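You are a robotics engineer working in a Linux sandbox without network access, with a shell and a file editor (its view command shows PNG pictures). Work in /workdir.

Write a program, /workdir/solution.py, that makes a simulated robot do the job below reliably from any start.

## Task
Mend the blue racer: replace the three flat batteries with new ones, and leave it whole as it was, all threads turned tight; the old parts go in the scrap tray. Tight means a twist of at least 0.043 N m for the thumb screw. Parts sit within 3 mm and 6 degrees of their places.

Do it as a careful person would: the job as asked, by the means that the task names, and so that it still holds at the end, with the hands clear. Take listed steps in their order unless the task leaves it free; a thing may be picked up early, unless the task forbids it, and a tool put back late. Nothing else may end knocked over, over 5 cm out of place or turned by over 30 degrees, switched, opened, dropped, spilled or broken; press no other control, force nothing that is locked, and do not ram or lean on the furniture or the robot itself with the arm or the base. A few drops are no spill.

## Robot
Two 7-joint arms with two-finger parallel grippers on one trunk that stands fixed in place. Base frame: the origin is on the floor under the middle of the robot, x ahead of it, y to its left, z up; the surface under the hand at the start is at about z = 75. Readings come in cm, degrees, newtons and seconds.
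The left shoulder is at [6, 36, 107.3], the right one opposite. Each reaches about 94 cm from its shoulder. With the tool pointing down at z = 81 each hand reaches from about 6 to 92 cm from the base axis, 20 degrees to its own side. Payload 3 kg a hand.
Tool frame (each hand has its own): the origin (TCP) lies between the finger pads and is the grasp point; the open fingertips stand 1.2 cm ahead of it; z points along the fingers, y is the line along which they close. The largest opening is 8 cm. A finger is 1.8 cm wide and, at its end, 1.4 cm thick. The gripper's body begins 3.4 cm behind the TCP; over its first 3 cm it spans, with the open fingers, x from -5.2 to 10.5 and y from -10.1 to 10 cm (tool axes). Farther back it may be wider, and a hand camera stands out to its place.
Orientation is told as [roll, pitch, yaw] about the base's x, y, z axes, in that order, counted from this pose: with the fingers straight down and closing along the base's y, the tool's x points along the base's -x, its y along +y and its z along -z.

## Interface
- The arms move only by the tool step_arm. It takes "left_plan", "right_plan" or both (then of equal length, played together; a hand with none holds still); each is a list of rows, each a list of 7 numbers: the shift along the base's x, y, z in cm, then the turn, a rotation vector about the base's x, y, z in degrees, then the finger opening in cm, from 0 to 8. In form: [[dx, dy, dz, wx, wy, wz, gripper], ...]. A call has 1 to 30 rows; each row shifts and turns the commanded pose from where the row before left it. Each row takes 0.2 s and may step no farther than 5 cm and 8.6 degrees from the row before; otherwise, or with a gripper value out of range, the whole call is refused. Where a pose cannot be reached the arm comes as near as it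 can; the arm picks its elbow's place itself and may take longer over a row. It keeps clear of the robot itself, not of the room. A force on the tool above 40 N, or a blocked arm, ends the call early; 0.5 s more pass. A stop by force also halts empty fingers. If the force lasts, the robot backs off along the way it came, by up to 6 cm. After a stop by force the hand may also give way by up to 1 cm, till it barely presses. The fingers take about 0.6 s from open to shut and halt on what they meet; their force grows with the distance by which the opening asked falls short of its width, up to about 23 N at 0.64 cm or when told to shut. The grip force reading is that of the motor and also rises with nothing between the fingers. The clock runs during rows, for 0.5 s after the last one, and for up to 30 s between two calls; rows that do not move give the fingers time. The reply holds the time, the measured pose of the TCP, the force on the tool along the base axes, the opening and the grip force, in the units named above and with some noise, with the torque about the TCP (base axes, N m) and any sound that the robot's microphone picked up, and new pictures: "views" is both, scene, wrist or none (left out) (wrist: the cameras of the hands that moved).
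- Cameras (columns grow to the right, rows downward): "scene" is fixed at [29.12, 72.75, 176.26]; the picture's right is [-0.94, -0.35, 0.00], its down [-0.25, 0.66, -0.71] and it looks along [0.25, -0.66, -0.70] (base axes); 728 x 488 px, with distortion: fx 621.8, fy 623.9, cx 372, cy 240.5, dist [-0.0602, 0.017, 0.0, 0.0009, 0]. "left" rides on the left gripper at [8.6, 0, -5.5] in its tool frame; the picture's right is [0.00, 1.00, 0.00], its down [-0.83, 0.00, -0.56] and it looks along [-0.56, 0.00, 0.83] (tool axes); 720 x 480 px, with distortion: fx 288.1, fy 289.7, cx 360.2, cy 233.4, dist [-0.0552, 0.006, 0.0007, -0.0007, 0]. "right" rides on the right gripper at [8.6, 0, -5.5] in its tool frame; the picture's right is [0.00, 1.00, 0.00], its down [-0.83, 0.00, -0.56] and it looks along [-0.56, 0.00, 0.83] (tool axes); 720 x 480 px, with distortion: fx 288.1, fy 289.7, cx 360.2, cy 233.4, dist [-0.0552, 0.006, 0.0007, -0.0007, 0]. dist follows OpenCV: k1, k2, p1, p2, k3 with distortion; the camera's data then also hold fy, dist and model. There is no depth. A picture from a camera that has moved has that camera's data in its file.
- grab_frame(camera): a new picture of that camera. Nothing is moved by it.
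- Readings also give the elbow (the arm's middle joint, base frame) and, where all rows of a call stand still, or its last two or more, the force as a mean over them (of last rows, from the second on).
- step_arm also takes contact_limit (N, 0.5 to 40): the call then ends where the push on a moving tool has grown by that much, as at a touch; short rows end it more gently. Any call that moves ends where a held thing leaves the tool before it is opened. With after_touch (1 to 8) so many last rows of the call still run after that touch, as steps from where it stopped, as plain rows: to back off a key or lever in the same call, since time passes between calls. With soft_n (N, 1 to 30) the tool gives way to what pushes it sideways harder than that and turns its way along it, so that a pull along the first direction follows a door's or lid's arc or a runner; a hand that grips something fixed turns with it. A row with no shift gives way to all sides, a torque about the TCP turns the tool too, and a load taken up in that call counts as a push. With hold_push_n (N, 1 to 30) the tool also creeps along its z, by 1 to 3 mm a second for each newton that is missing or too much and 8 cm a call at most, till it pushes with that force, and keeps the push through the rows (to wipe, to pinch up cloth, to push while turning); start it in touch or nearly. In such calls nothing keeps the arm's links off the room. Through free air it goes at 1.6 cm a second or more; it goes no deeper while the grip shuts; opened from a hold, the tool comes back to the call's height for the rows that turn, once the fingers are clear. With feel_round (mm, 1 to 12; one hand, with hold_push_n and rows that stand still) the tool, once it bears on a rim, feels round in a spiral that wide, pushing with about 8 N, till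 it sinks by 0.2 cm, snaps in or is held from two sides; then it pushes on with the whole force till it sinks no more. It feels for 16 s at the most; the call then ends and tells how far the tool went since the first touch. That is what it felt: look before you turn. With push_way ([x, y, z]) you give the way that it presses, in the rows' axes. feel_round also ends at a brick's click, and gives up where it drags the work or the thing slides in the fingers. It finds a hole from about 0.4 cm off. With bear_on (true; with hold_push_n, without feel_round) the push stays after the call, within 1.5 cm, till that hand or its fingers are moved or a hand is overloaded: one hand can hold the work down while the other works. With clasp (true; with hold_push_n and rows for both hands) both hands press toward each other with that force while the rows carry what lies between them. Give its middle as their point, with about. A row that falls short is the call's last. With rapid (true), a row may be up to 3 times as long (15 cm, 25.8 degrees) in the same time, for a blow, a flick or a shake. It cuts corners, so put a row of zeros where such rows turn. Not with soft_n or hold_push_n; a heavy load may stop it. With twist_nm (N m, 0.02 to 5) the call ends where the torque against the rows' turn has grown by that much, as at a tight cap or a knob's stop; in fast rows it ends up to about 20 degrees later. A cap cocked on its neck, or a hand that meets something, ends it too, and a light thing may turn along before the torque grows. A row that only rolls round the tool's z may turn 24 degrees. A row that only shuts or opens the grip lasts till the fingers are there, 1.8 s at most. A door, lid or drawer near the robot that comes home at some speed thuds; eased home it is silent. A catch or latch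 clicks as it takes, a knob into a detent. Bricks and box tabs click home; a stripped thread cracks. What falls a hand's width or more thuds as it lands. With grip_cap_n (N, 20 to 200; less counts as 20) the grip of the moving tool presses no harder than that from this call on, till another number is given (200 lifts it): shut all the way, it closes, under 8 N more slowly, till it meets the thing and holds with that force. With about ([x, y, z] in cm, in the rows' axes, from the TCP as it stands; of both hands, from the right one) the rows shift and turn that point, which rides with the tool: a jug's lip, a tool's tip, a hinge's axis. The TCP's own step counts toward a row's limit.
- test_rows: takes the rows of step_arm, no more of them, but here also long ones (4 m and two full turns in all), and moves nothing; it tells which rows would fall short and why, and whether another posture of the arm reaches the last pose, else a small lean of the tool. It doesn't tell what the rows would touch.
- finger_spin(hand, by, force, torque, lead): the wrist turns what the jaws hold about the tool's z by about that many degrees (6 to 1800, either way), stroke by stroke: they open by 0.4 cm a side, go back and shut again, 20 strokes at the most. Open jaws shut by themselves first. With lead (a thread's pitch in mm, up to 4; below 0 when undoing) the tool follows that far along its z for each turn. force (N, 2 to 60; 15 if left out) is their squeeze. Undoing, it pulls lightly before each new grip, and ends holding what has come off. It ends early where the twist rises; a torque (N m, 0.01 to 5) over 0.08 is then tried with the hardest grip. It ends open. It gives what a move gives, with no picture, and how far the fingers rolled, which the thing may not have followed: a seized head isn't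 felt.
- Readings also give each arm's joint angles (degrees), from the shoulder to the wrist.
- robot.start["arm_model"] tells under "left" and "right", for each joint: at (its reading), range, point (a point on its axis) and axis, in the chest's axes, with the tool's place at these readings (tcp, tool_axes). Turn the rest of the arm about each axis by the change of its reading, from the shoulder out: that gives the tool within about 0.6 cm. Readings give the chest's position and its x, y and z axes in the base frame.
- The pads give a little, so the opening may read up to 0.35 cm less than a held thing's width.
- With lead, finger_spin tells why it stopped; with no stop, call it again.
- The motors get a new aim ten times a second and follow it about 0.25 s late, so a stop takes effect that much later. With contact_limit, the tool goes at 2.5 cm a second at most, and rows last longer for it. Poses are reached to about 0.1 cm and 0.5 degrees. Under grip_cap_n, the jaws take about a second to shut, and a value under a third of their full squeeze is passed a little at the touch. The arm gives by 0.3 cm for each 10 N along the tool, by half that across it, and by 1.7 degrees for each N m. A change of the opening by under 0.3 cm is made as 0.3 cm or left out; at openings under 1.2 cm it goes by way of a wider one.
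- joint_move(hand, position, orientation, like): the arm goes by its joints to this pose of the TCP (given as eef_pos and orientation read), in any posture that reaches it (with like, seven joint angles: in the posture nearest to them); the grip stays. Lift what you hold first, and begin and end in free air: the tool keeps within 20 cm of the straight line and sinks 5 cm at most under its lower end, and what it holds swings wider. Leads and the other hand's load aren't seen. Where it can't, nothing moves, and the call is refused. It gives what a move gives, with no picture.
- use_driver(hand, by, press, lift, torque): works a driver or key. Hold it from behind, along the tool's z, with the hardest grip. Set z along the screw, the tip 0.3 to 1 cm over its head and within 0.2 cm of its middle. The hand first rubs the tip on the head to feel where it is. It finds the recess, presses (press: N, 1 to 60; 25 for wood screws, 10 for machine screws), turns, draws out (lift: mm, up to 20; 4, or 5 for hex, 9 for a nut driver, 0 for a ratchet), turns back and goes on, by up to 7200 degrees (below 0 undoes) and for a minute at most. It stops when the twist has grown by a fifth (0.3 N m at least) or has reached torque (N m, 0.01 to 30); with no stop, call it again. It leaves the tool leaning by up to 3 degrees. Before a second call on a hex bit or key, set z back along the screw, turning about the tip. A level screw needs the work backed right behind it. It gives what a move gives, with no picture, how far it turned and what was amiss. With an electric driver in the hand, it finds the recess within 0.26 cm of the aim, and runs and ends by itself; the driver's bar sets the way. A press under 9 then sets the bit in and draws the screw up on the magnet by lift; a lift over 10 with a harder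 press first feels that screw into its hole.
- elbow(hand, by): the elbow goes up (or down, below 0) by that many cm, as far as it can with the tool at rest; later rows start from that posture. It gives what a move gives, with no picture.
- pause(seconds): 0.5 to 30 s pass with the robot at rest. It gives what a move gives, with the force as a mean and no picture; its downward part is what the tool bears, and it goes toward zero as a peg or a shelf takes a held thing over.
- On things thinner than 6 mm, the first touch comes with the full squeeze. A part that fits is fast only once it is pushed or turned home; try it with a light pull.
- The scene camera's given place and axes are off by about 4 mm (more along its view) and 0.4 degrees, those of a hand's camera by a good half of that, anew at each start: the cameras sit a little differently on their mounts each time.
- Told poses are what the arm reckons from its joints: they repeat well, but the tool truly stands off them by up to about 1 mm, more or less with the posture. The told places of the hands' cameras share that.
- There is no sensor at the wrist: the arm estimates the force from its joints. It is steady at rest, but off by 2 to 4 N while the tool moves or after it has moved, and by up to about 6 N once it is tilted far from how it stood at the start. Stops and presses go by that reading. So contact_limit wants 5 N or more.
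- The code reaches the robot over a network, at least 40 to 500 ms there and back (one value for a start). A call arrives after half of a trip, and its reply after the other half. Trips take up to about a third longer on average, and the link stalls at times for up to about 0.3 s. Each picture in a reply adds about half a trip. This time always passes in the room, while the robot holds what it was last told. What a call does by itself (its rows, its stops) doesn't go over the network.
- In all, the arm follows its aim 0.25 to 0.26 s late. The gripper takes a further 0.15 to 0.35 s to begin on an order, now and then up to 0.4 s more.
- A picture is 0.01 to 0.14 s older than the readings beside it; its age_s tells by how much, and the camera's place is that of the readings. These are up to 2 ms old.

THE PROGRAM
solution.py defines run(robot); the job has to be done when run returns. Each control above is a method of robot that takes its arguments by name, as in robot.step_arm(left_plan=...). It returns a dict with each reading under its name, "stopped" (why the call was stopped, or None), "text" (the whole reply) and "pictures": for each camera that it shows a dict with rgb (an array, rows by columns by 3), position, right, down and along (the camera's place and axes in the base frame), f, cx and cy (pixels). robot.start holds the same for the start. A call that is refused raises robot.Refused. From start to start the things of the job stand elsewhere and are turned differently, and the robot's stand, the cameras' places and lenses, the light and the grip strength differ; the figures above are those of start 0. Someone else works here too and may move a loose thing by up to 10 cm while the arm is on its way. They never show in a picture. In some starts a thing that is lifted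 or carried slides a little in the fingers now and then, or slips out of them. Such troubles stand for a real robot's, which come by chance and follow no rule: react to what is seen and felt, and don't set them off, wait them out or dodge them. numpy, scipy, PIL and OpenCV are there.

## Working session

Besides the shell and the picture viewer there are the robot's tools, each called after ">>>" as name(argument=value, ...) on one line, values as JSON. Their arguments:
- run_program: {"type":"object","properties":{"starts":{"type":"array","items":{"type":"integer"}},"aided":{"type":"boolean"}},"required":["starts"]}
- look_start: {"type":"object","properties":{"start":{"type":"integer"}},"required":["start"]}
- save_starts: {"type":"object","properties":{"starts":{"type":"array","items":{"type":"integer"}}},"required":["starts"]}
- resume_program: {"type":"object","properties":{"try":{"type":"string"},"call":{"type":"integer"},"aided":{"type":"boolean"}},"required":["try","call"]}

Start 0 reads:
time: 0.0
left_eef_pos: [54.53, 9.29, 114.3]
left_orientation: [0.0, 0.0, 0.0]
left_wrist_force: [0.0, 0.0, 0.0]
left_moment: [0.0, 0.0, 0.0]
left_width: 8.01
left_grip_force: 0.1
left_joint angles: [22.0, -1.3, 6.7, 109.4, 0.2, 71.9, 28.7]
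left_elbow: [12.6, 32.3, 139.11]
right_eef_pos: [58.38, -30.4, 112.1]
right_orientation: [0.0, 0.0, 0.0]
right_wrist_force: [0.0, 0.0, 0.0]
right_moment: [0.0, 0.0, 0.0]
right_width: 8.01
right_grip_force: 0.1
right_joint angles: [3.6, -5.5, 2.4, 117.5, 0.2, 68.0, 6.0]
right_elbow: [11.09, -35.28, 139.51]
chest position: [0.02, -0.01, 107.3]
chest axes: [[1.0, -0.0002, 0.0], [0.0002, 1.0, 0.0], [0.0, 0.0, 1.0]]
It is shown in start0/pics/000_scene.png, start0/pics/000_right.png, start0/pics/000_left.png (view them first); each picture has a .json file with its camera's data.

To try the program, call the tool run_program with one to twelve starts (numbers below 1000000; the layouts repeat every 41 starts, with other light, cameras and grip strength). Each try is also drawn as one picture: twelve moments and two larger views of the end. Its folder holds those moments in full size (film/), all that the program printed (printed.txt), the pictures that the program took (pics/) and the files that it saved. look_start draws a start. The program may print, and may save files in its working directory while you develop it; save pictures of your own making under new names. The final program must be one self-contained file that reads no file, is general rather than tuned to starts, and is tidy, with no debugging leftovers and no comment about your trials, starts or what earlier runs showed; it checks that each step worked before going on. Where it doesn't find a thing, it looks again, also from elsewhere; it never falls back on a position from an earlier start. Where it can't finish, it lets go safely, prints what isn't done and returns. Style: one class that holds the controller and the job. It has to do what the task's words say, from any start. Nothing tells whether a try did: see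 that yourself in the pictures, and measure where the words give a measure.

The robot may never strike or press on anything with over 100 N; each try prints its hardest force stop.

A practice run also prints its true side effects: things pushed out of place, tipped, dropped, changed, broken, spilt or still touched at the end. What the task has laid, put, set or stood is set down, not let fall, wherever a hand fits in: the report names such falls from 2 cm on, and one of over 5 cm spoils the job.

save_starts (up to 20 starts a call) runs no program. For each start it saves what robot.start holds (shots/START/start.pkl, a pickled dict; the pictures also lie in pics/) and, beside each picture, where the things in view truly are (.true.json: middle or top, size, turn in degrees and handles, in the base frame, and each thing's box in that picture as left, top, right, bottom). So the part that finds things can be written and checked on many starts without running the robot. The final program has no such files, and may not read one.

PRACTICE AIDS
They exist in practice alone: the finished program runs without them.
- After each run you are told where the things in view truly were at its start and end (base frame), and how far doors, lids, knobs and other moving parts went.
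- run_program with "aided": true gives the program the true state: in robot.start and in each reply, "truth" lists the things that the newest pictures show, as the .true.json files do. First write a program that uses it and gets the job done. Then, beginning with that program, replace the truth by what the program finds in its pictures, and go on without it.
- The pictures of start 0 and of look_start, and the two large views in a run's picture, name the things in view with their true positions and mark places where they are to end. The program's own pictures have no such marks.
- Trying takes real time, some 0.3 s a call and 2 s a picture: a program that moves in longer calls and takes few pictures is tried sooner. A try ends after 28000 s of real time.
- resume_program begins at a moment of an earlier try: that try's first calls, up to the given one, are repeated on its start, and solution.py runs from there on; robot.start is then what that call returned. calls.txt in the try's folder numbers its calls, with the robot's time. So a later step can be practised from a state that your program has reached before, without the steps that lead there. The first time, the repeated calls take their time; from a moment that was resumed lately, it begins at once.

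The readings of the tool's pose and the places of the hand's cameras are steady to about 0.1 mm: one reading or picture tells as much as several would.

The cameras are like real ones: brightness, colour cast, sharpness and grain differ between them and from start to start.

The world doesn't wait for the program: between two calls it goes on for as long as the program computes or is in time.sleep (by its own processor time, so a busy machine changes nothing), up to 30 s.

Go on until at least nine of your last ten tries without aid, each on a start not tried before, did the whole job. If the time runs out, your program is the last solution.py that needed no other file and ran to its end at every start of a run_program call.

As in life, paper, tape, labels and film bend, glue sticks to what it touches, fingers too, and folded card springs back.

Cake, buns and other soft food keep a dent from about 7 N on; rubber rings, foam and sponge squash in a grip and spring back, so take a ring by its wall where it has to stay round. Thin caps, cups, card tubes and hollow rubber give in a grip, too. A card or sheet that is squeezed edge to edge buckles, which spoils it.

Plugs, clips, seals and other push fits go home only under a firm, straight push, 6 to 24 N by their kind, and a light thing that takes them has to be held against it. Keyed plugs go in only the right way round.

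```bash
cd /workdir; ls -laR . | head -50; cat start0/pics/*.json; nproc; python3 --version
```

```text
.:
total 16
drwxr-xr-x  4 agent agent 4096 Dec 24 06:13 .
drwxr-xr-x 22 root  root  4096 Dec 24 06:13 ..
drwxr-xr-x  2 agent agent 4096 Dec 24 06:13 pics
drwxr-xr-x  3 agent agent 4096 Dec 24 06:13 start0

./pics:
total 8
drwxr-xr-x 2 agent agent 4096 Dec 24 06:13 .
drwxr-xr-x 4 agent agent 4096 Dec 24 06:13 ..

./start0:
total 12
drwxr-xr-x 3 agent agent 4096 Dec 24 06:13 .
drwxr-xr-x 4 agent agent 4096 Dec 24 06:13 ..
drwxr-xr-x 2 agent agent 4096 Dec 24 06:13 pics

./start0/pics:
total 1548
drwxr-xr-x 2 agent agent   4096 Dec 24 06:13 .
drwxr-xr-x 3 agent agent   4096 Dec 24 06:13 ..
-rw-r--r-- 1 agent agent    269 Jan  1  1970 000_left.json
-rw-r--r-- 1 agent agent 525126 Jan  1  1970 000_left.png
-rw-r--r-- 1 agent agent    270 Jan  1  1970 000_right.json
-rw-r--r-- 1 agent agent 467694 Jan  1  1970 000_right.png
-rw-r--r-- 1 agent agent    270 Jan  1  1970 000_scene.json
-rw-r--r-- 1 agent agent 562151 Jan  1  1970 000_scene.png
{"position": [45.97, 9.34, 119.74], "right": [-0.0, 1.0, -0.0005], "down": [0.8268, 0.0003, 0.5625], "along": [0.5625, -0.0004, -0.8268], "f": 288.1, "cx": 360.2, "cy": 233.4, "fy": 289.7, "dist": [-0.0552, 0.006, 0.0007, -0.0007, 0], "model": "radial", "age_s": 0.036}{"position": [49.83, -30.42, 117.6], "right": [0.0002, 1.0, -0.0007], "down": [0.8272, 0.0003, 0.562], "along": [0.562, -0.0007, -0.8272], "f": 288.1, "cx": 360.2, "cy": 233.4, "fy": 289.7, "dist": [-0.0552, 0.006, 0.0007, -0.0007, 0], "model": "radial", "age_s": 0.051}{"position": [29.12, 72.75, 176.26], "right": [-0.9355, -0.3534, 0.0], "down": [-0.2486, 0.658, -0.7108], "along": [0.2512, -0.6649, -0.7034], "f": 621.8, "cx": 372.0, "cy": 240.5, "fy": 623.9, "dist": [-0.0602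, 0.017, 0.0, 0.0009, 0], "model": "radial", "age_s": 0.025}2
Python 3.13.15
```

View /workdir/start0/pics/000_scene.png

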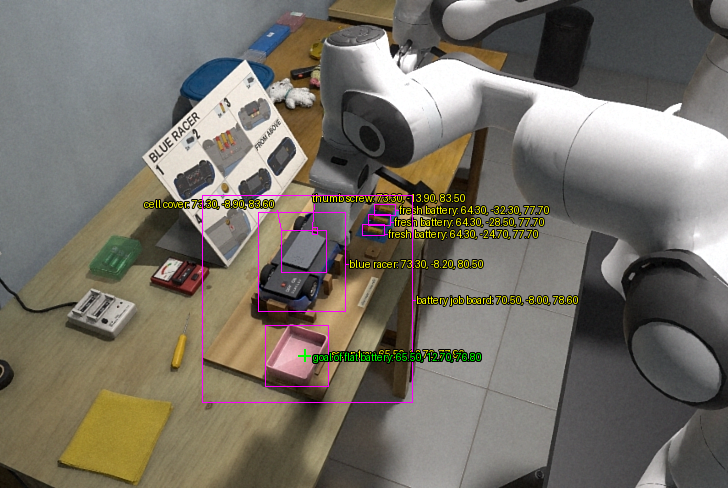

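View /workdir/start0/pics/000_right.png

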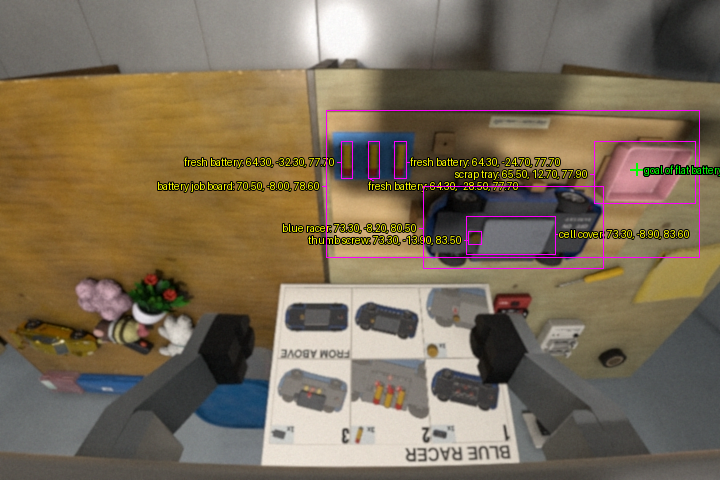

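View /workdir/start0/pics/000_left.png

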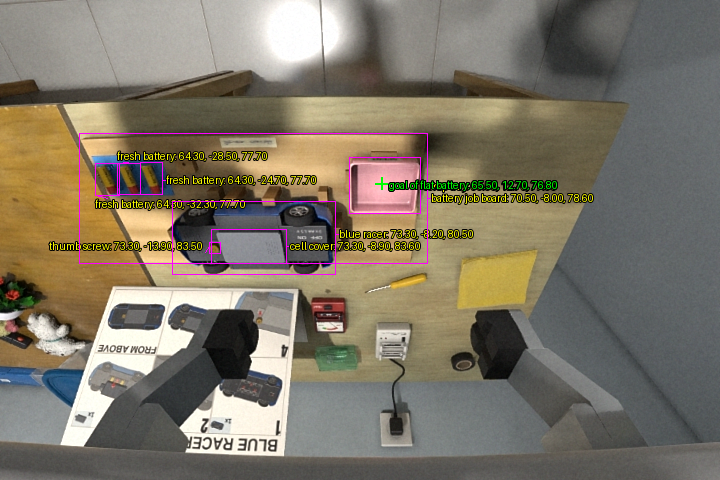

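>>> save_starts(starts=[0,1,2,3,4,5,6,7,8,9,10,11,12,13,14,15,16,17,18,19])

```text
shots/0: start.pkl, pics/000_scene.true.json, pics/000_right.true.json, pics/000_left.true.json
shots/1: start.pkl, pics/000_scene.true.json, pics/000_right.true.json, pics/000_left.true.json
shots/2: start.pkl, pics/000_scene.true.json, pics/000_right.true.json, pics/000_left.true.json
shots/3: start.pkl, pics/000_scene.true.json, pics/000_right.true.json, pics/000_left.true.json
shots/4: start.pkl, pics/000_scene.true.json, pics/000_right.true.json, pics/000_left.true.json
shots/5: start.pkl, pics/000_scene.true.json, pics/000_right.true.json, pics/000_left.true.json
shots/6: start.pkl, pics/000_scene.true.json, pics/000_right.true.json, pics/000_left.true.json
shots/7: start.pkl, pics/000_scene.true.json, pics/000_right.true.json, pics/000_left.true.json
shots/8: start.pkl, pics/000_scene.true.json, pics/000_right.true.json, pics/000_left.true.json
shots/9: start.pkl, pics/000_scene.true.json, pics/000_right.true.json, pics/000_left.true.json
shots/10: start.pkl, pics/000_scene.true.json, pics/000_right.true.json, pics/000_left.true.json
shots/11: start.pkl, pics/000_scene.true.json, pics/000_right.true.json, pics/000_left.true.json
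shots/12: start.pkl, pics/000_scene.true.json, pics/000_right.true.json, pics/000_left.true.json
shots/13: start.pkl, pics/000_scene.true.json, pics/000_right.true.json, pics/000_left.true.json
shots/14: start.pkl, pics/000_scene.true.json, pics/000_right.true.json, pics/000_left.true.json
shots/15: start.pkl, pics/000_scene.true.json, pics/000_right.true.json, pics/000_left.true.json
shots/16: start.pkl, pics/000_scene.true.json, pics/000_right.true.json, pics/000_left.true.json
shots/17: start.pkl, pics/000_scene.true.json, pics/000_right.true.json, pics/000_left.true.json
shots/18: start.pkl, pics/000_scene.true.json, pics/000_right.true.json, pics/000_left.true.json
shots/19: start.pkl, pics/000_scene.true.json, pics/000_right.true.json, pics/000_left.true.json
```

```bash
cd /workdir; ls; ls shots/0 shots/0/*; pip list 2>/dev/null
```

```text
pics
shots
start0
shots/0/start.pkl

shots/0:
pics
start.pkl

shots/0/pics:
000_left.json
000_left.png
000_left.true.json
000_right.json
000_right.png
000_right.true.json
000_scene.json
000_scene.png
000_scene.true.json
```

```bash
cd /workdir; cat shots/0/pics/000_left.true.json; echo; python3 -c "
import pickle
d=pickle.load(open('shots/0/start.pkl','rb'))
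for k,v in d.items():
    if k=='pictures':
        for c,p in v.items(): print(c,{a:(b if a!='rgb' else b.shape) for a,b in p.items()})
    else: print(k,':',v)
"; python3 -c "import cv2,scipy,numpy,PIL;print(cv2.__version__,scipy.__version__,numpy.__version__)"; python3 -c "import matplotlib"; python3 -c "import torch"; python3 -c "import sklearn"; free -g
```

```text
{"time_s": 0.0, "things": [{"name": "fresh battery", "centre": [64.3, -24.7, 77.7], "size": [1.4, 5.0, 1.4], "yaw": -90.0, "tilt": 0, "foot_top_z": [77.0, 78.4], "box": [140, 162, 162, 194]}, {"name": "fresh battery", "centre": [64.3, -28.5, 77.7], "size": [1.4, 5.0, 1.4], "yaw": -90.0, "tilt": 0, "foot_top_z": [77.0, 78.4], "box": [117, 163, 140, 194]}, {"name": "fresh battery", "centre": [64.3, -32.3, 77.7], "size": [1.4, 5.0, 1.4], "yaw": -90.0, "tilt": 0, "foot_top_z": [77.0, 78.4], "box": [95, 163, 119, 195]}, {"name": "cell cover", "centre": [73.3, -8.9, 83.6], "size": [11.8, 5.9, 1.0], "yaw": -90.0, "tilt": 0, "foot_top_z": [83.1, 84.2], "box": [211, 229, 286, 263]}, {"name": "thumb screw", "centre": [73.3, -13.9, 83.5], "size": [1.6, 1.6, 2.0], "yaw": -90.0, "tilt": 0, "foot_top_z": [82.5, 84.5], "box": [209, 242, 220, 253]}, {"name": "rally scrap", "top": [65.5, 12.7, 76.8], "size": [9.9, 7.9], "yaw": -90.0}, {"name": "scrap tray", "centre": [65.5, 12.7, 77.9], "size": [10.5, 8.5, 3.0], "yaw": -90.0, "tilt": 0, "foot_top_z": [76.4, 79.4], "box": [349, 157, 420, 213]}, {"name": "blue racer", "centre": [73.3, -8.2, 80.5], "size": [25.5, 11.4, 7.5], "yaw": -90.0, "tilt": 0, "foot_top_z": [76.7, 84.3], "box": [172, 201, 335, 274]}, {"name": "battery job board", "centre": [70.5, -8.0, 78.6], "size": [54.0, 25.0, 7.2], "yaw": -90.0, "tilt": 0, "foot_top_z": [75.0, 82.2], "box": [79, 133, 427, 263]}]}
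stopped : None
text : time: 0.0
left_eef_pos: [54.53, 9.29, 114.3]
left_orientation: [0.0, 0.0, 0.0]
left_wrist_force: [0.0, 0.0, 0.0]
left_moment: [0.0, 0.0, 0.0]
left_width: 8.01
left_grip_force: 0.1
left_joint angles: [22.0, -1.3, 6.7, 109.4, 0.2, 71.9, 28.7]
left_elbow: [12.6, 32.3, 139.11]
right_eef_pos: [58.38, -30.4, 112.1]
right_orientation: [0.0, 0.0, 0.0]
right_wrist_force: [0.0, 0.0, 0.0]
right_moment: [0.0, 0.0, 0.0]
right_width: 8.01
right_grip_force: 0.1
right_joint angles: [3.6, -5.5, 2.4, 117.5, 0.2, 68.0, 6.0]
right_elbow: [11.09, -35.28, 139.51]
chest position: [0.02, -0.01, 107.3]
chest axes: [[1.0, -0.0002, 0.0], [0.0002, 1.0, 0.0], [0.0, 0.0, 1.0]]
time : 0.0
left_eef_pos : [54.53, 9.29, 114.3]
left_orientation : [0.0, 0.0, 0.0]
left_wrist_force : [0.0, 0.0, 0.0]
left_moment : [0.0, 0.0, 0.0]
left_width : 8.01
left_grip_force : 0.1
left_joint angles : [22.0, -1.3, 6.7, 109.4, 0.2, 71.9, 28.7]
left_elbow : [12.6, 32.3, 139.11]
right_eef_pos : [58.38, -30.4, 112.1]
right_orientation : [0.0, 0.0, 0.0]
right_wrist_force : [0.0, 0.0, 0.0]
right_moment : [0.0, 0.0, 0.0]
right_width : 8.01
right_grip_force : 0.1
right_joint angles : [3.6, -5.5, 2.4, 117.5, 0.2, 68.0, 6.0]
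right_elbow : [11.09, -35.28, 139.51]
chest position : [0.02, -0.01, 107.3]
chest axes : [[1.0, -0.0002, 0.0], [0.0002, 1.0, 0.0], [0.0, 0.0, 1.0]]
scene {'position': array([ 29.12,  72.75, 176.26]), 'right': array([-0.9355, -0.3534,  0.    ]), 'down': array([-0.2486,  0.658 , -0.7108]), 'along': array([ 0.2512, -0.6649, -0.7034]), 'f': 621.8, 'cx': 372.0, 'cy': 240.5, 'fy': 623.9, 'dist': array([-0.0602,  0.017 ,  0.    ,  0.0009,  0.    ]), 'model': 'radial', 'age_s': 0.025, 'rgb': (488, 728, 3)}
right {'position': array([ 49.83, -30.42, 117.6 ]), 'right': array([ 2.e-04,  1.e+00, -7.e-04]), 'down': array([8.272e-01, 3.000e-04, 5.620e-01]), 'along': array([ 5.620e-01, -7.000e-04, -8.272e-01]), 'f': 288.1, 'cx': 360.2, 'cy': 233.4, 'fy': 289.7, 'dist': array([-0.0552,  0.006 ,  0.0007, -0.0007,  0.    ]), 'model': 'radial', 'age_s': 0.051, 'rgb': (480, 720, 3)}
left {'position': array([ 45.97,   9.34, 119.74]), 'right': array([-0.e+00,  1.e+00, -5.e-04]), 'down': array([8.268e-01, 3.000e-04, 5.625e-01]), 'along': array([ 5.625e-01, -4.000e-04, -8.268e-01]), 'f': 288.1, 'cx': 360.2, 'cy': 233.4, 'fy': 289.7, 'dist': array([-0.0552,  0.006 ,  0.0007, -0.0007,  0.    ]), 'model': 'radial', 'age_s': 0.036, 'rgb': (480, 720, 3)}
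arm_model : {'left': {'at': [22.03, -1.33, 6.71, 109.43, 0.16, 71.88, 28.69], 'range': [[-164.0, 164.0], [-99.0, 99.0], [-164.0, 164.0], [6.0, 174.0], [-164.0, 164.0], [-33.0, 179.0], [-209.0, 119.0]], 'point': [[6.0, 36.0, 0.0], [6.0, 36.0, 0.0], [5.32, 36.28, 31.59], [12.55, 32.31, 31.78], [46.81, 13.54, 27.69], [46.81, 13.54, 27.69], [54.53, 9.31, 16.99]], 'axis': [[0.0, 0.0, -1.0], [0.3751, 0.927, 0.0], [0.0216, -0.0087, -0.9997], [0.4808, 0.8768, 0.0027], [-0.8338, 0.4563, 0.3107], [0.48, 0.8772, 0.0001], [-0.0002, 0.0001, 1.0]], 'slides': [False, False, False, False, False, False, False], 'tcp': [54.53, 9.31, 6.99], 'tool_axes': [[-1.0, 0.0, -0.0002], [0.0, 1.0, -0.0001], [0.0002, -0.0001, -1.0]]}, 'right': {'at': [3.63, -5.48, 2.41, 117.51, 0.25, 67.98, 5.96], 'range': [[-164.0, 164.0], [-99.0, 99.0], [-164.0, 164.0], [6.0, 174.0], [-164.0, 164.0], [-33.0, 179.0], [-209.0, 119.0]], 'point': [[6.0, -36.0, 0.0], [6.0, -36.0, 0.0], [2.99, -36.19, 31.46], [11.15, -35.33, 32.24], [49.63, -31.29, 25.49], [49.63, -31.29, 25.49], [58.38, -30.38, 14.79]], 'axis': [[0.0, 0.0, 1.0], [-0.0634, 0.998, 0.0], [-0.0954, -0.0061, 0.9954], [-0.1051, 0.9945, -0.004], [0.922, 0.0959, -0.375], [-0.1035, 0.9946, 0.0], [-0.0001, 0.0, -1.0]], 'slides': [False, False, False, False, False, False, False], 'tcp': [58.38, -30.38, 4.79], 'tool_axes': [[-1.0, 0.0005, 0.0001], [0.0005, 1.0, 0.0], [-0.0001, 0.0, -1.0]]}}
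4.12.0 1.16.1 2.3.5
               total        used        free      shared  buff/cache   available
Mem:               3           0           3           0           0           3
Swap:              0           0           0Traceback (most recent call last):
  File "<string>", line 1, in <module>
    import matplotlib
ModuleNotFoundError: No module named 'matplotlib'
Traceback (most recent call last):
  File "<string>", line 1, in <module>
    import torch
ModuleNotFoundError: No module named 'torch'
Traceback (most recent call last):
  File "<string>", line 1, in <module>
    import sklearn
ModuleNotFoundError: No module named 'sklearn'
```

>>> save_starts(starts=[20,21,22,23,24,25,26,27,28,29,30,31,32,33,34,35,36,37,38,39])

```text
shots/20: start.pkl, pics/000_scene.true.json, pics/000_right.true.json, pics/000_left.true.json
shots/21: start.pkl, pics/000_scene.true.json, pics/000_right.true.json, pics/000_left.true.json
shots/22: start.pkl, pics/000_scene.true.json, pics/000_right.true.json, pics/000_left.true.json
shots/23: start.pkl, pics/000_scene.true.json, pics/000_right.true.json, pics/000_left.true.json
shots/24: start.pkl, pics/000_scene.true.json, pics/000_right.true.json, pics/000_left.true.json
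shots/25: start.pkl, pics/000_scene.true.json, pics/000_right.true.json, pics/000_left.true.json
shots/26: start.pkl, pics/000_scene.true.json, pics/000_right.true.json, pics/000_left.true.json
shots/27: start.pkl, pics/000_scene.true.json, pics/000_right.true.json, pics/000_left.true.json
shots/28: start.pkl, pics/000_scene.true.json, pics/000_right.true.json, pics/000_left.true.json
shots/29: start.pkl, pics/000_scene.true.json, pics/000_right.true.json, pics/000_left.true.json
shots/30: start.pkl, pics/000_scene.true.json, pics/000_right.true.json, pics/000_left.true.json
shots/31: start.pkl, pics/000_scene.true.json, pics/000_right.true.json, pics/000_left.true.json
shots/32: start.pkl, pics/000_scene.true.json, pics/000_right.true.json, pics/000_left.true.json
shots/33: start.pkl, pics/000_scene.true.json, pics/000_right.true.json, pics/000_left.true.json
shots/34: start.pkl, pics/000_scene.true.json, pics/000_right.true.json, pics/000_left.true.json
shots/35: start.pkl, pics/000_scene.true.json, pics/000_right.true.json, pics/000_left.true.json
shots/36: start.pkl, pics/000_scene.true.json, pics/000_right.true.json, pics/000_left.true.json
shots/37: start.pkl, pics/000_scene.true.json, pics/000_right.true.json, pics/000_left.true.json
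shots/38: start.pkl, pics/000_scene.true.json, pics/000_right.true.json, pics/000_left.true.json
shots/39: start.pkl, pics/000_scene.true.json, pics/000_right.true.json, pics/000_left.true.json
```

```bash
cd /workdir; cat > tab.py <<'E'
import json,pickle,glob,os
for s in sorted(int(x) for x in os.listdir('shots')):
    d=pickle.load(open(f'shots/{s}/start.pkl','rb'))
    T={}
    for c in ['left','right','scene']:
        for t in json.load(open(f'shots/{s}/pics/000_{c}.true.json'))['things']:
            T[(t['name'],tuple(t.get('centre',t.get('top'))))]=t
    print(s,d['left_eef_pos'],d['right_eef_pos'], d['left_orientation'])
    for (n,c),t in T.items():
        if n!='rally scrap':print('    ',n,c,t['size'],t['yaw'],t.get('foot_top_z'))
E
python3 tab.py | head -150
```

```text
0 [54.53, 9.29, 114.3] [58.38, -30.4, 112.1] [0.0, 0.0, 0.0]
     fresh battery (64.3, -24.7, 77.7) [1.4, 5.0, 1.4] -90.0 [77.0, 78.4]
     fresh battery (64.3, -28.5, 77.7) [1.4, 5.0, 1.4] -90.0 [77.0, 78.4]
     fresh battery (64.3, -32.3, 77.7) [1.4, 5.0, 1.4] -90.0 [77.0, 78.4]
     cell cover (73.3, -8.9, 83.6) [11.8, 5.9, 1.0] -90.0 [83.1, 84.2]
     thumb screw (73.3, -13.9, 83.5) [1.6, 1.6, 2.0] -90.0 [82.5, 84.5]
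     scrap tray (65.5, 12.7, 77.9) [10.5, 8.5, 3.0] -90.0 [76.4, 79.4]
     blue racer (73.3, -8.2, 80.5) [25.5, 11.4, 7.5] -90.0 [76.7, 84.3]
     battery job board (70.5, -8.0, 78.6) [54.0, 25.0, 7.2] -90.0 [75.0, 82.2]
1 [58.95, 21.95, 113.44] [57.89, -26.32, 110.17] [0.0, 0.0, 0.1]
     fresh battery (69.3, -14.7, 77.7) [1.4, 5.0, 1.4] -90.0 [77.0, 78.4]
     fresh battery (69.3, -18.5, 77.7) [1.4, 5.0, 1.4] -90.0 [77.0, 78.4]
     fresh battery (69.3, -22.3, 77.7) [1.4, 5.0, 1.4] -90.0 [77.0, 78.4]
     cell cover (78.3, 1.1, 83.6) [11.8, 5.9, 1.0] -90.0 [83.1, 84.2]
     thumb screw (78.3, -3.9, 83.5) [1.6, 1.6, 2.0] -90.0 [82.5, 84.5]
     scrap tray (70.5, 22.7, 77.9) [10.5, 8.5, 3.0] -90.0 [76.4, 79.4]
     blue racer (78.3, 1.8, 80.5) [25.5, 11.4, 7.5] -90.0 [76.7, 84.3]
2 [40.65, 5.65, 105.46] [48.62, -32.63, 113.66] [0.0, 0.0, 0.0]
     fresh battery (59.3, -24.7, 77.7) [1.4, 5.0, 1.4] -90.0 [77.0, 78.4]
     fresh battery (59.3, -28.5, 77.7) [1.4, 5.0, 1.4] -90.0 [77.0, 78.4]
     fresh battery (59.3, -32.3, 77.7) [1.4, 5.0, 1.4] -90.0 [77.0, 78.4]
     cell cover (68.3, -8.9, 83.6) [11.8, 5.9, 1.0] -90.0 [83.1, 84.2]
     thumb screw (68.3, -13.9, 83.5) [1.6, 1.6, 2.0] -90.0 [82.5, 84.5]
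     scrap tray (60.5, 12.7, 77.9) [10.5, 8.5, 3.0] -90.0 [76.4, 79.4]
     blue racer (68.3, -8.2, 80.5) [25.5, 11.4, 7.5] -90.0 [76.7, 84.3]
     battery job board (65.5, -8.0, 78.6) [54.0, 25.0, 7.2] -90.0 [75.0, 82.2]
3 [48.4, 17.19, 112.83] [57.14, -30.4, 107.74] [0.0, 0.0, 0.0]
     fresh battery (64.3, -19.7, 77.7) [1.4, 5.0, 1.4] -90.0 [77.0, 78.4]
     fresh battery (64.3, -23.5, 77.7) [1.4, 5.0, 1.4] -90.0 [77.0, 78.4]
     fresh battery (64.3, -27.3, 77.7) [1.4, 5.0, 1.4] -90.0 [77.0, 78.4]
     cell cover (73.3, -3.9, 83.6) [11.8, 5.9, 1.0] -90.0 [83.1, 84.2]
     thumb screw (73.3, -8.9, 83.5) [1.6, 1.6, 2.0] -90.0 [82.5, 84.5]
     scrap tray (65.5, 17.7, 77.9) [10.5, 8.5, 3.0] -90.0 [76.4, 79.4]
     blue racer (73.3, -3.2, 80.5) [25.5, 11.4, 7.5] -90.0 [76.7, 84.3]
     battery job board (70.5, -3.0, 78.6) [54.0, 25.0, 7.2] -90.0 [75.0, 82.2]
4 [61.75, 28.75, 110.35] [59.36, -18.37, 111.73] [0.0, 0.0, 0.0]
     fresh battery (59.3, -4.7, 77.7) [1.4, 5.0, 1.4] -90.0 [77.0, 78.4]
     fresh battery (59.3, -8.5, 77.7) [1.4, 5.0, 1.4] -90.0 [77.0, 78.4]
     fresh battery (59.3, -12.3, 77.7) [1.4, 5.0, 1.4] -90.0 [77.0, 78.4]
     cell cover (68.3, 11.1, 83.6) [11.8, 5.9, 1.0] -90.0 [83.1, 84.2]
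     thumb screw (68.3, 6.1, 83.5) [1.6, 1.6, 2.0] -90.0 [82.5, 84.5]
     scrap tray (60.5, 32.7, 77.9) [10.5, 8.5, 3.0] -90.0 [76.4, 79.4]
     blue racer (68.3, 11.8, 80.5) [25.5, 11.4, 7.5] -90.0 [76.7, 84.3]
     battery job board (65.5, 12.0, 78.6) [54.0, 25.0, 7.2] -90.0 [75.0, 82.2]
     screwdriver (84.2, 36.3, 75.8) [13.4, 1.9, 1.6] -70.0 [75.0, 76.6]
     blue racer leaflet (90.6, -11.4, 88.3) [42.0, 19.3, 26.5] -94.0 [75.0, 101.5]Traceback (most recent call last):
  File "/workdir/tab.py", line 10, in <module>
    if n!='rally scrap':print('    ',n,c,t['size'],t['yaw'],t.get('foot_top_z'))
                                         ~^^^^^^^^
KeyError: 'size'
```

```bash
cd /workdir; cat > tab.py <<'E'
import json,pickle,glob,os
names=set()
for s in sorted(int(x) for x in os.listdir('shots')):
    d=pickle.load(open(f'shots/{s}/start.pkl','rb'))
    T={}
    for c in ['left','right','scene']:
        for t in json.load(open(f'shots/{s}/pics/000_{c}.true.json'))['things']:
            T[(t['name'],tuple(t.get('centre',t.get('top',[0]))))]=t
            names.add(t['name'])
    g=lambda n:[(k[1],t.get('yaw')) for k,t in T.items() if k[0]==n]
    print(s,d['left_eef_pos'],d['right_eef_pos'],'car',g('blue racer'),'scr',[a[0] for a in g('thumb screw')],'tray',g('scrap tray'),'bat',g('fresh battery')[:1],'leaf',g('blue racer leaflet'))
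print(names)
E
python3 tab.py; cat shots/4/pics/000_scene.true.json
```

```text
0 [54.53, 9.29, 114.3] [58.38, -30.4, 112.1] car [((73.3, -8.2, 80.5), -90.0)] scr [(73.3, -13.9, 83.5)] tray [((65.5, 12.7, 77.9), -90.0)] bat [((64.3, -24.7, 77.7), -90.0)] leaf []
1 [58.95, 21.95, 113.44] [57.89, -26.32, 110.17] car [((78.3, 1.8, 80.5), -90.0)] scr [(78.3, -3.9, 83.5)] tray [((70.5, 22.7, 77.9), -90.0)] bat [((69.3, -14.7, 77.7), -90.0)] leaf []
2 [40.65, 5.65, 105.46] [48.62, -32.63, 113.66] car [((68.3, -8.2, 80.5), -90.0)] scr [(68.3, -13.9, 83.5)] tray [((60.5, 12.7, 77.9), -90.0)] bat [((59.3, -24.7, 77.7), -90.0)] leaf []
3 [48.4, 17.19, 112.83] [57.14, -30.4, 107.74] car [((73.3, -3.2, 80.5), -90.0)] scr [(73.3, -8.9, 83.5)] tray [((65.5, 17.7, 77.9), -90.0)] bat [((64.3, -19.7, 77.7), -90.0)] leaf []
4 [61.75, 28.75, 110.35] [59.36, -18.37, 111.73] car [((68.3, 11.8, 80.5), -90.0)] scr [(68.3, 6.1, 83.5)] tray [((60.5, 32.7, 77.9), -90.0)] bat [((59.3, -4.7, 77.7), -90.0)] leaf [((90.6, -11.4, 88.3), -94.0)]
5 [65.23, 19.22, 104.09] [58.18, -34.94, 109.17] car [((68.3, -3.2, 80.5), -90.0)] scr [(68.3, -8.9, 83.5)] tray [((60.5, 17.7, 77.9), -90.0)] bat [((59.3, -19.7, 77.7), -90.0)] leaf []
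6 [58.47, 14.54, 105.66] [47.42, -31.1, 108.89] car [((63.3, -3.2, 80.5), -90.0)] scr [(63.3, -8.9, 83.5)] tray [((55.5, 17.7, 77.9), -90.0)] bat [((54.3, -19.7, 77.7), -90.0)] leaf []
7 [61.28, 17.28, 109.9] [46.96, -21.59, 104.9] car [((63.3, 1.8, 80.5), -90.0)] scr [(63.3, -3.9, 83.5)] tray [((55.5, 22.7, 77.9), -90.0)] bat [((54.3, -14.7, 77.7), -90.0)] leaf [((86.0, -20.7, 88.3), -89.0)]
8 [51.76, 18.49, 113.52] [59.57, -19.36, 110.93] car [((73.3, 6.8, 80.5), -90.0)] scr [(73.3, 1.1, 83.5)] tray [((65.5, 27.7, 77.9), -90.0)] bat [((64.3, -9.7, 77.7), -90.0)] leaf [((95.0, -13.2, 88.3), -92.0)]
9 [54.02, 20.8, 113.18] [60.03, -28.26, 110.35] car [((78.3, -3.2, 80.5), -90.0)] scr [(78.3, -8.9, 83.5)] tray [((70.5, 17.7, 77.9), -90.0)] bat [((69.3, -19.7, 77.7), -90.0)] leaf []
10 [50.34, 31.45, 109.98] [55.62, -19.57, 110.97] car [((63.3, 11.8, 80.5), -90.0)] scr [(63.3, 6.1, 83.5)] tray [((50.1, 8.6, 77.9), -168.0)] bat [((54.3, -4.7, 77.7), -90.0)] leaf [((86.3, -8.8, 88.3), -91.0)]
11 [57.61, 32.08, 104.38] [62.74, -13.54, 114.04] car [((78.3, 11.8, 80.5), -90.0)] scr [(78.3, 6.1, 83.5)] tray [((70.5, 32.7, 77.9), -90.0)] bat [((69.3, -4.7, 77.7), -90.0)] leaf []
12 [51.3, 25.92, 108.63] [61.68, -22.59, 113.39] car [((63.3, 6.8, 80.5), -90.0)] scr [(63.3, 1.1, 83.5)] tray [((55.5, 27.7, 77.9), -90.0)] bat [((54.3, -9.7, 77.7), -90.0)] leaf [((87.3, -13.9, 88.3), -89.0)]
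13 [58.72, 16.41, 106.98] [42.93, -29.85, 107.84] car [((78.3, -8.2, 80.5), -90.0)] scr [(78.3, -13.9, 83.5)] tray [((70.5, 12.7, 77.9), -90.0)] bat [((69.3, -24.7, 77.7), -90.0)] leaf []
14 [48.73, 23.77, 106.7] [64.17, -21.18, 109.71] car [((63.3, 6.8, 80.5), -90.0)] scr [(63.3, 1.1, 83.5)] tray [((55.5, 27.7, 77.9), -90.0)] bat [((54.3, -9.7, 77.7), -90.0)] leaf [((84.3, -15.6, 88.3), -90.0)]
15 [56.82, 26.91, 108.06] [52.89, -16.25, 104.99] car [((78.3, 11.8, 80.5), -90.0)] scr [(78.3, 6.1, 83.5)] tray [((70.5, 32.7, 77.9), -90.0)] bat [((69.3, -4.7, 77.7), -90.0)] leaf []
16 [63.89, 25.95, 104.72] [56.34, -24.72, 107.29] car [((63.3, 1.8, 80.5), -90.0)] scr [(63.3, -3.9, 83.5)] tray [((55.5, 22.7, 77.9), -90.0)] bat [((54.3, -14.7, 77.7), -90.0)] leaf [((86.2, -18.8, 88.3), -86.0)]
17 [63.93, 20.56, 110.17] [49.59, -25.79, 107.69] car [((68.3, -3.2, 80.5), -90.0)] scr [(68.3, -8.9, 83.5)] tray [((60.5, 17.7, 77.9), -90.0)] bat [((59.3, -19.7, 77.7), -90.0)] leaf []
18 [50.14, 27.66, 109.71] [63.8, -24.73, 105.21] car [((68.3, 6.8, 80.5), -90.0)] scr [(68.3, 1.1, 83.5)] tray [((60.5, 27.7, 77.9), -90.0)] bat [((59.3, -9.7, 77.7), -90.0)] leaf [((89.7, -9.5, 88.3), -90.0)]
19 [57.37, 33.48, 114.71] [51.1, -14.75, 105.79] car [((68.3, 6.8, 80.5), -90.0)] scr [(68.3, 1.1, 83.5)] tray [((60.5, 27.7, 77.9), -90.0)] bat [((59.3, -9.7, 77.7), -90.0)] leaf []
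20 [59.59, 30.85, 114.61] [52.69, -17.89, 105.52] car [((73.3, 6.8, 80.5), -90.0)] scr [(73.3, 1.1, 83.5)] tray [((65.5, 27.7, 77.9), -90.0)] bat [((64.3, -9.7, 77.7), -90.0)] leaf []
21 [50.63, 12.12, 112.93] [46.12, -29.63, 107.11] car [((78.3, -3.2, 80.5), -90.0)] scr [(78.3, -8.9, 83.5)] tray [((70.5, 17.7, 77.9), -90.0)] bat [((69.3, -19.7, 77.7), -90.0)] leaf []
22 [61.76, 16.3, 103.8] [52.08, -23.37, 108.33] car [((78.3, -3.2, 80.5), -90.0)] scr [(78.3, -8.9, 83.5)] tray [((70.5, 17.7, 77.9), -90.0)] bat [((69.3, -19.7, 77.7), -90.0)] leaf []
23 [51.89, 30.74, 110.91] [65.53, -18.38, 104.78] car [((63.3, 11.8, 80.5), -90.0)] scr [(63.3, 6.1, 83.5)] tray [((55.5, 32.7, 77.9), -90.0)] bat [((54.3, -4.7, 77.7), -90.0)] leaf [((85.8, -5.6, 88.3), -89.0)]
24 [49.79, 18.17, 108.12] [60.9, -22.47, 107.73] car [((68.3, 1.8, 80.5), -90.0)] scr [(68.3, -3.9, 83.5)] tray [((60.5, 22.7, 77.9), -90.0)] bat [((59.3, -14.7, 77.7), -90.0)] leaf [((90.0, -15.0, 88.3), -92.0)]
25 [57.34, 17.73, 112.59] [52.57, -36.94, 110.15] car [((68.3, -3.2, 80.5), -90.0)] scr [(68.3, -8.9, 83.5)] tray [((60.5, 17.7, 77.9), -90.0)] bat [((59.3, -19.7, 77.7), -90.0)] leaf []
26 [44.32, 25.99, 105.07] [48.47, -23.41, 106.24] car [] scr [(78.3, 1.1, 83.5)] tray [((70.5, 27.7, 77.9), -90.0)] bat [((69.3, -9.7, 77.7), -90.0)] leaf []
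27 [63.81, 16.55, 112.51] [42.2, -29.31, 104.5] car [((73.3, -8.2, 80.5), -90.0)] scr [(73.3, -13.9, 83.5)] tray [((65.5, 12.7, 77.9), -90.0)] bat [((64.3, -24.7, 77.7), -90.0)] leaf []
28 [59.79, 21.26, 112.56] [51.68, -29.94, 106.76] car [((73.3, 1.8, 80.5), -90.0)] scr [(73.3, -3.9, 83.5)] tray [((65.5, 22.7, 77.9), -90.0)] bat [((64.3, -14.7, 77.7), -90.0)] leaf []
29 [57.87, 27.44, 110.84] [50.11, -16.52, 104.23] car [((73.3, 6.8, 80.5), -90.0)] scr [(73.3, 1.1, 83.5)] tray [((65.5, 27.7, 77.9), -90.0)] bat [((64.3, -9.7, 77.7), -90.0)] leaf []
30 [49.48, 16.29, 104.89] [53.95, -20.13, 106.12] car [((78.3, 1.8, 80.5), -90.0)] scr [(78.3, -3.9, 83.5)] tray [((70.5, 22.7, 77.9), -90.0)] bat [((69.3, -14.7, 77.7), -90.0)] leaf []
31 [56.53, 33.32, 109.97] [56.93, -16.55, 106.98] car [((68.3, 6.8, 80.5), -90.0)] scr [(68.3, 1.1, 83.5)] tray [((60.5, 27.7, 77.9), -90.0)] bat [((59.3, -9.7, 77.7), -90.0)] leaf [((92.6, -15.1, 88.3), -89.0)]
32 [55.83, 20.77, 114.22] [45.38, -30.13, 105.16] car [((68.3, -3.2, 80.5), -90.0)] scr [(68.3, -8.9, 83.5)] tray [((60.5, 17.7, 77.9), -90.0)] bat [((59.3, -19.7, 77.7), -90.0)] leaf []
33 [64.37, 22.74, 111.71] [48.01, -22.73, 107.93] car [((63.3, 6.8, 80.5), -90.0)] scr [(63.3, 1.1, 83.5)] tray [((55.5, 27.7, 77.9), -90.0)] bat [((54.3, -9.7, 77.7), -90.0)] leaf []
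34 [60.43, 24.58, 110.31] [51.99, -24.24, 110.05] car [((73.3, -3.2, 80.5), -90.0)] scr [(73.3, -8.9, 83.5)] tray [((65.5, 17.7, 77.9), -90.0)] bat [((64.3, -19.7, 77.7), -90.0)] leaf []
35 [52.4, 15.06, 110.91] [63.51, -28.28, 108.11] car [((78.3, 1.8, 80.5), -90.0)] scr [(78.3, -3.9, 83.5)] tray [((70.5, 22.7, 77.9), -90.0)] bat [((69.3, -14.7, 77.7), -90.0)] leaf [((100.0, -20.2, 88.3), -92.0)]
36 [52.54, 21.88, 113.77] [52.51, -22.8, 111.16] car [((78.3, -3.2, 80.5), -90.0)] scr [(78.3, -8.9, 83.5)] tray [((70.5, 17.7, 77.9), -90.0)] bat [((69.3, -19.7, 77.7), -90.0)] leaf []
37 [59.94, 21.75, 110.77] [57.08, -19.08, 105.36] car [((73.3, 6.8, 80.5), -90.0)] scr [(73.3, 1.1, 83.5)] tray [((65.5, 27.7, 77.9), -90.0)] bat [((64.3, -9.7, 77.7), -90.0)] leaf [((95.8, -15.0, 88.3), -91.0)]
38 [57.98, 29.02, 110.55] [61.71, -20.46, 104.38] car [((73.3, 11.8, 80.5), -90.0)] scr [(73.3, 6.1, 83.5)] tray [((65.5, 32.7, 77.9), -90.0)] bat [((64.3, -4.7, 77.7), -90.0)] leaf [((96.7, -7.7, 88.3), -90.0)]
39 [61.15, 29.54, 109.8] [49.03, -20.98, 109.31] car [((73.3, 6.8, 80.5), -90.0)] scr [(73.3, 1.1, 83.5)] tray [((65.5, 27.7, 77.9), -90.0)] bat [((64.3, -9.7, 77.7), -90.0)] leaf []
{'screwdriver', 'scrap tray', 'blue racer', 'cell cover', 'battery job board', 'thumb screw', 'duster', 'charger switch', 'fresh battery', 'rally scrap', 'battery tester', 'battery charger', 'test button', 'blue racer leaflet'}
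{"time_s": 0.0, "things": [{"name": "fresh battery", "centre": [59.3, -4.7, 77.7], "size": [1.4, 5.0, 1.4], "yaw": -90.0, "tilt": 0, "foot_top_z": [77.0, 78.4], "box": [361, 241, 386, 255]}, {"name": "fresh battery", "centre": [59.3, -8.5, 77.7], "size": [1.4, 5.0, 1.4], "yaw": -90.0, "tilt": 0, "foot_top_z": [77.0, 78.4], "box": [369, 232, 393, 245]}, {"name": "fresh battery", "centre": [59.3, -12.3, 77.7], "size": [1.4, 5.0, 1.4], "yaw": -90.0, "tilt": 0, "foot_top_z": [77.0, 78.4], "box": [378, 223, 401, 235]}, {"name": "cell cover", "centre": [68.3, 11.1, 83.6], "size": [11.8, 5.9, 1.0], "yaw": -90.0, "tilt": 0, "foot_top_z": [83.1, 84.2], "box": [254, 237, 313, 280]}, {"name": "thumb screw", "centre": [68.3, 6.1, 83.5], "size": [1.6, 1.6, 2.0], "yaw": -90.0, "tilt": 0, "foot_top_z": [82.5, 84.5], "box": [298, 235, 308, 242]}, {"name": "rally scrap", "top": [60.5, 32.7, 76.8], "size": [9.9, 7.9], "yaw": -90.0}, {"name": "scrap tray", "centre": [60.5, 32.7, 77.9], "size": [10.5, 8.5, 3.0], "yaw": -90.0, "tilt": 0, "foot_top_z": [76.4, 79.4], "box": [207, 339, 294, 419]}, {"name": "blue racer", "centre": [68.3, 11.8, 80.5], "size": [25.5, 11.4, 7.5], "yaw": -90.0, "tilt": 0, "foot_top_z": [76.7, 84.3], "box": [220, 222, 340, 326]}, {"name": "battery job board", "centre": [65.5, 12.0, 78.6], "size": [54.0, 25.0, 7.2], "yaw": -90.0, "tilt": 0, "foot_top_z": [75.0, 82.2], "box": [140, 206, 421, 441]}, {"name": "screwdriver", "centre": [84.2, 36.3, 75.8], "size": [13.4, 1.9, 1.6], "yaw": -70.0, "tilt": 0, "foot_top_z": [75.0, 76.6], "box": [101, 318, 147, 382]}, {"name": "blue racer leaflet", "centre": [90.6, -11.4, 88.3], "size": [42.0, 19.3, 26.5], "yaw": -94.0, "tilt": 0, "foot_top_z": [75.0, 101.5], "box": [170, 65, 350, 267]}, {"name": "test button", "centre": [90.0,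 22.0, 77.0], "moves": "slides", "axis": [0.0, 0.0, -1.0], "now": -0.0, "shut_open": [0.0, 0.3], "box": [157, 278, 168, 286]}]}
```

```bash
cd /workdir; mkdir -p v; python3 -c "
import cv2,numpy as np
ims=[]
for s in [10,4,7,35]:
    a=[cv2.imread(f'shots/{s}/pics/000_{c}.png')[:480,:720] for c in ['scene','left','right']]
    ims.append(np.hstack(a))
cv2.imwrite('v/a.png',np.vstack(ims[:2]))
cv2.imwrite('v/b.png',np.vstack(ims[2:]))
"
```

```text
(no output)
```

View /workdir/v/a.png

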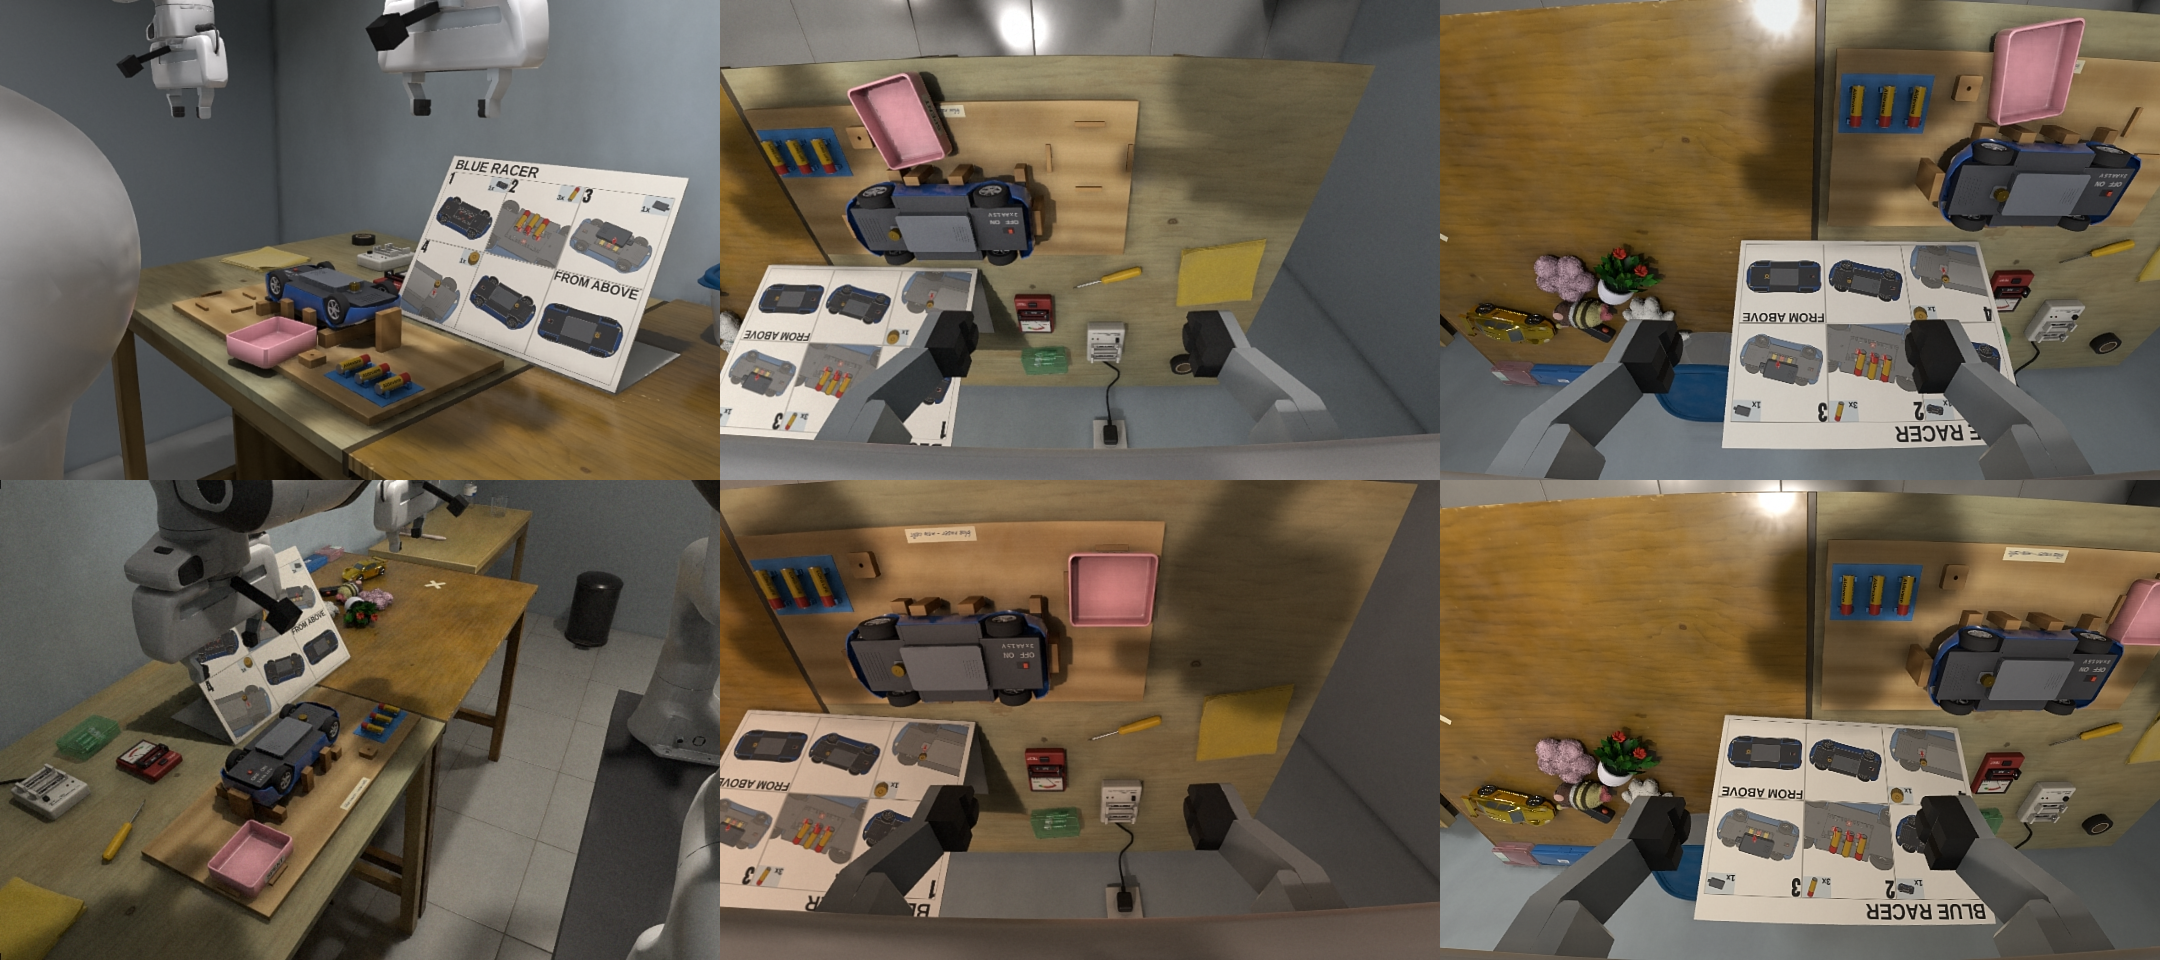

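>>> save_starts(starts=[40,41,42,51,52,92,133,1000,1001,1002])

```text
shots/40: start.pkl, pics/000_scene.true.json, pics/000_right.true.json, pics/000_left.true.json
shots/41: start.pkl, pics/000_scene.true.json, pics/000_right.true.json, pics/000_left.true.json
shots/42: start.pkl, pics/000_scene.true.json, pics/000_right.true.json, pics/000_left.true.json
shots/51: start.pkl, pics/000_scene.true.json, pics/000_right.true.json, pics/000_left.true.json
shots/52: start.pkl, pics/000_scene.true.json, pics/000_right.true.json, pics/000_left.true.json
shots/92: start.pkl, pics/000_scene.true.json, pics/000_right.true.json, pics/000_left.true.json
shots/133: start.pkl, pics/000_scene.true.json, pics/000_right.true.json, pics/000_left.true.json
shots/1000: start.pkl, pics/000_scene.true.json, pics/000_right.true.json, pics/000_left.true.json
shots/1001: start.pkl, pics/000_scene.true.json, pics/000_right.true.json, pics/000_left.true.json
shots/1002: start.pkl, pics/000_scene.true.json, pics/000_right.true.json, pics/000_left.true.json
```

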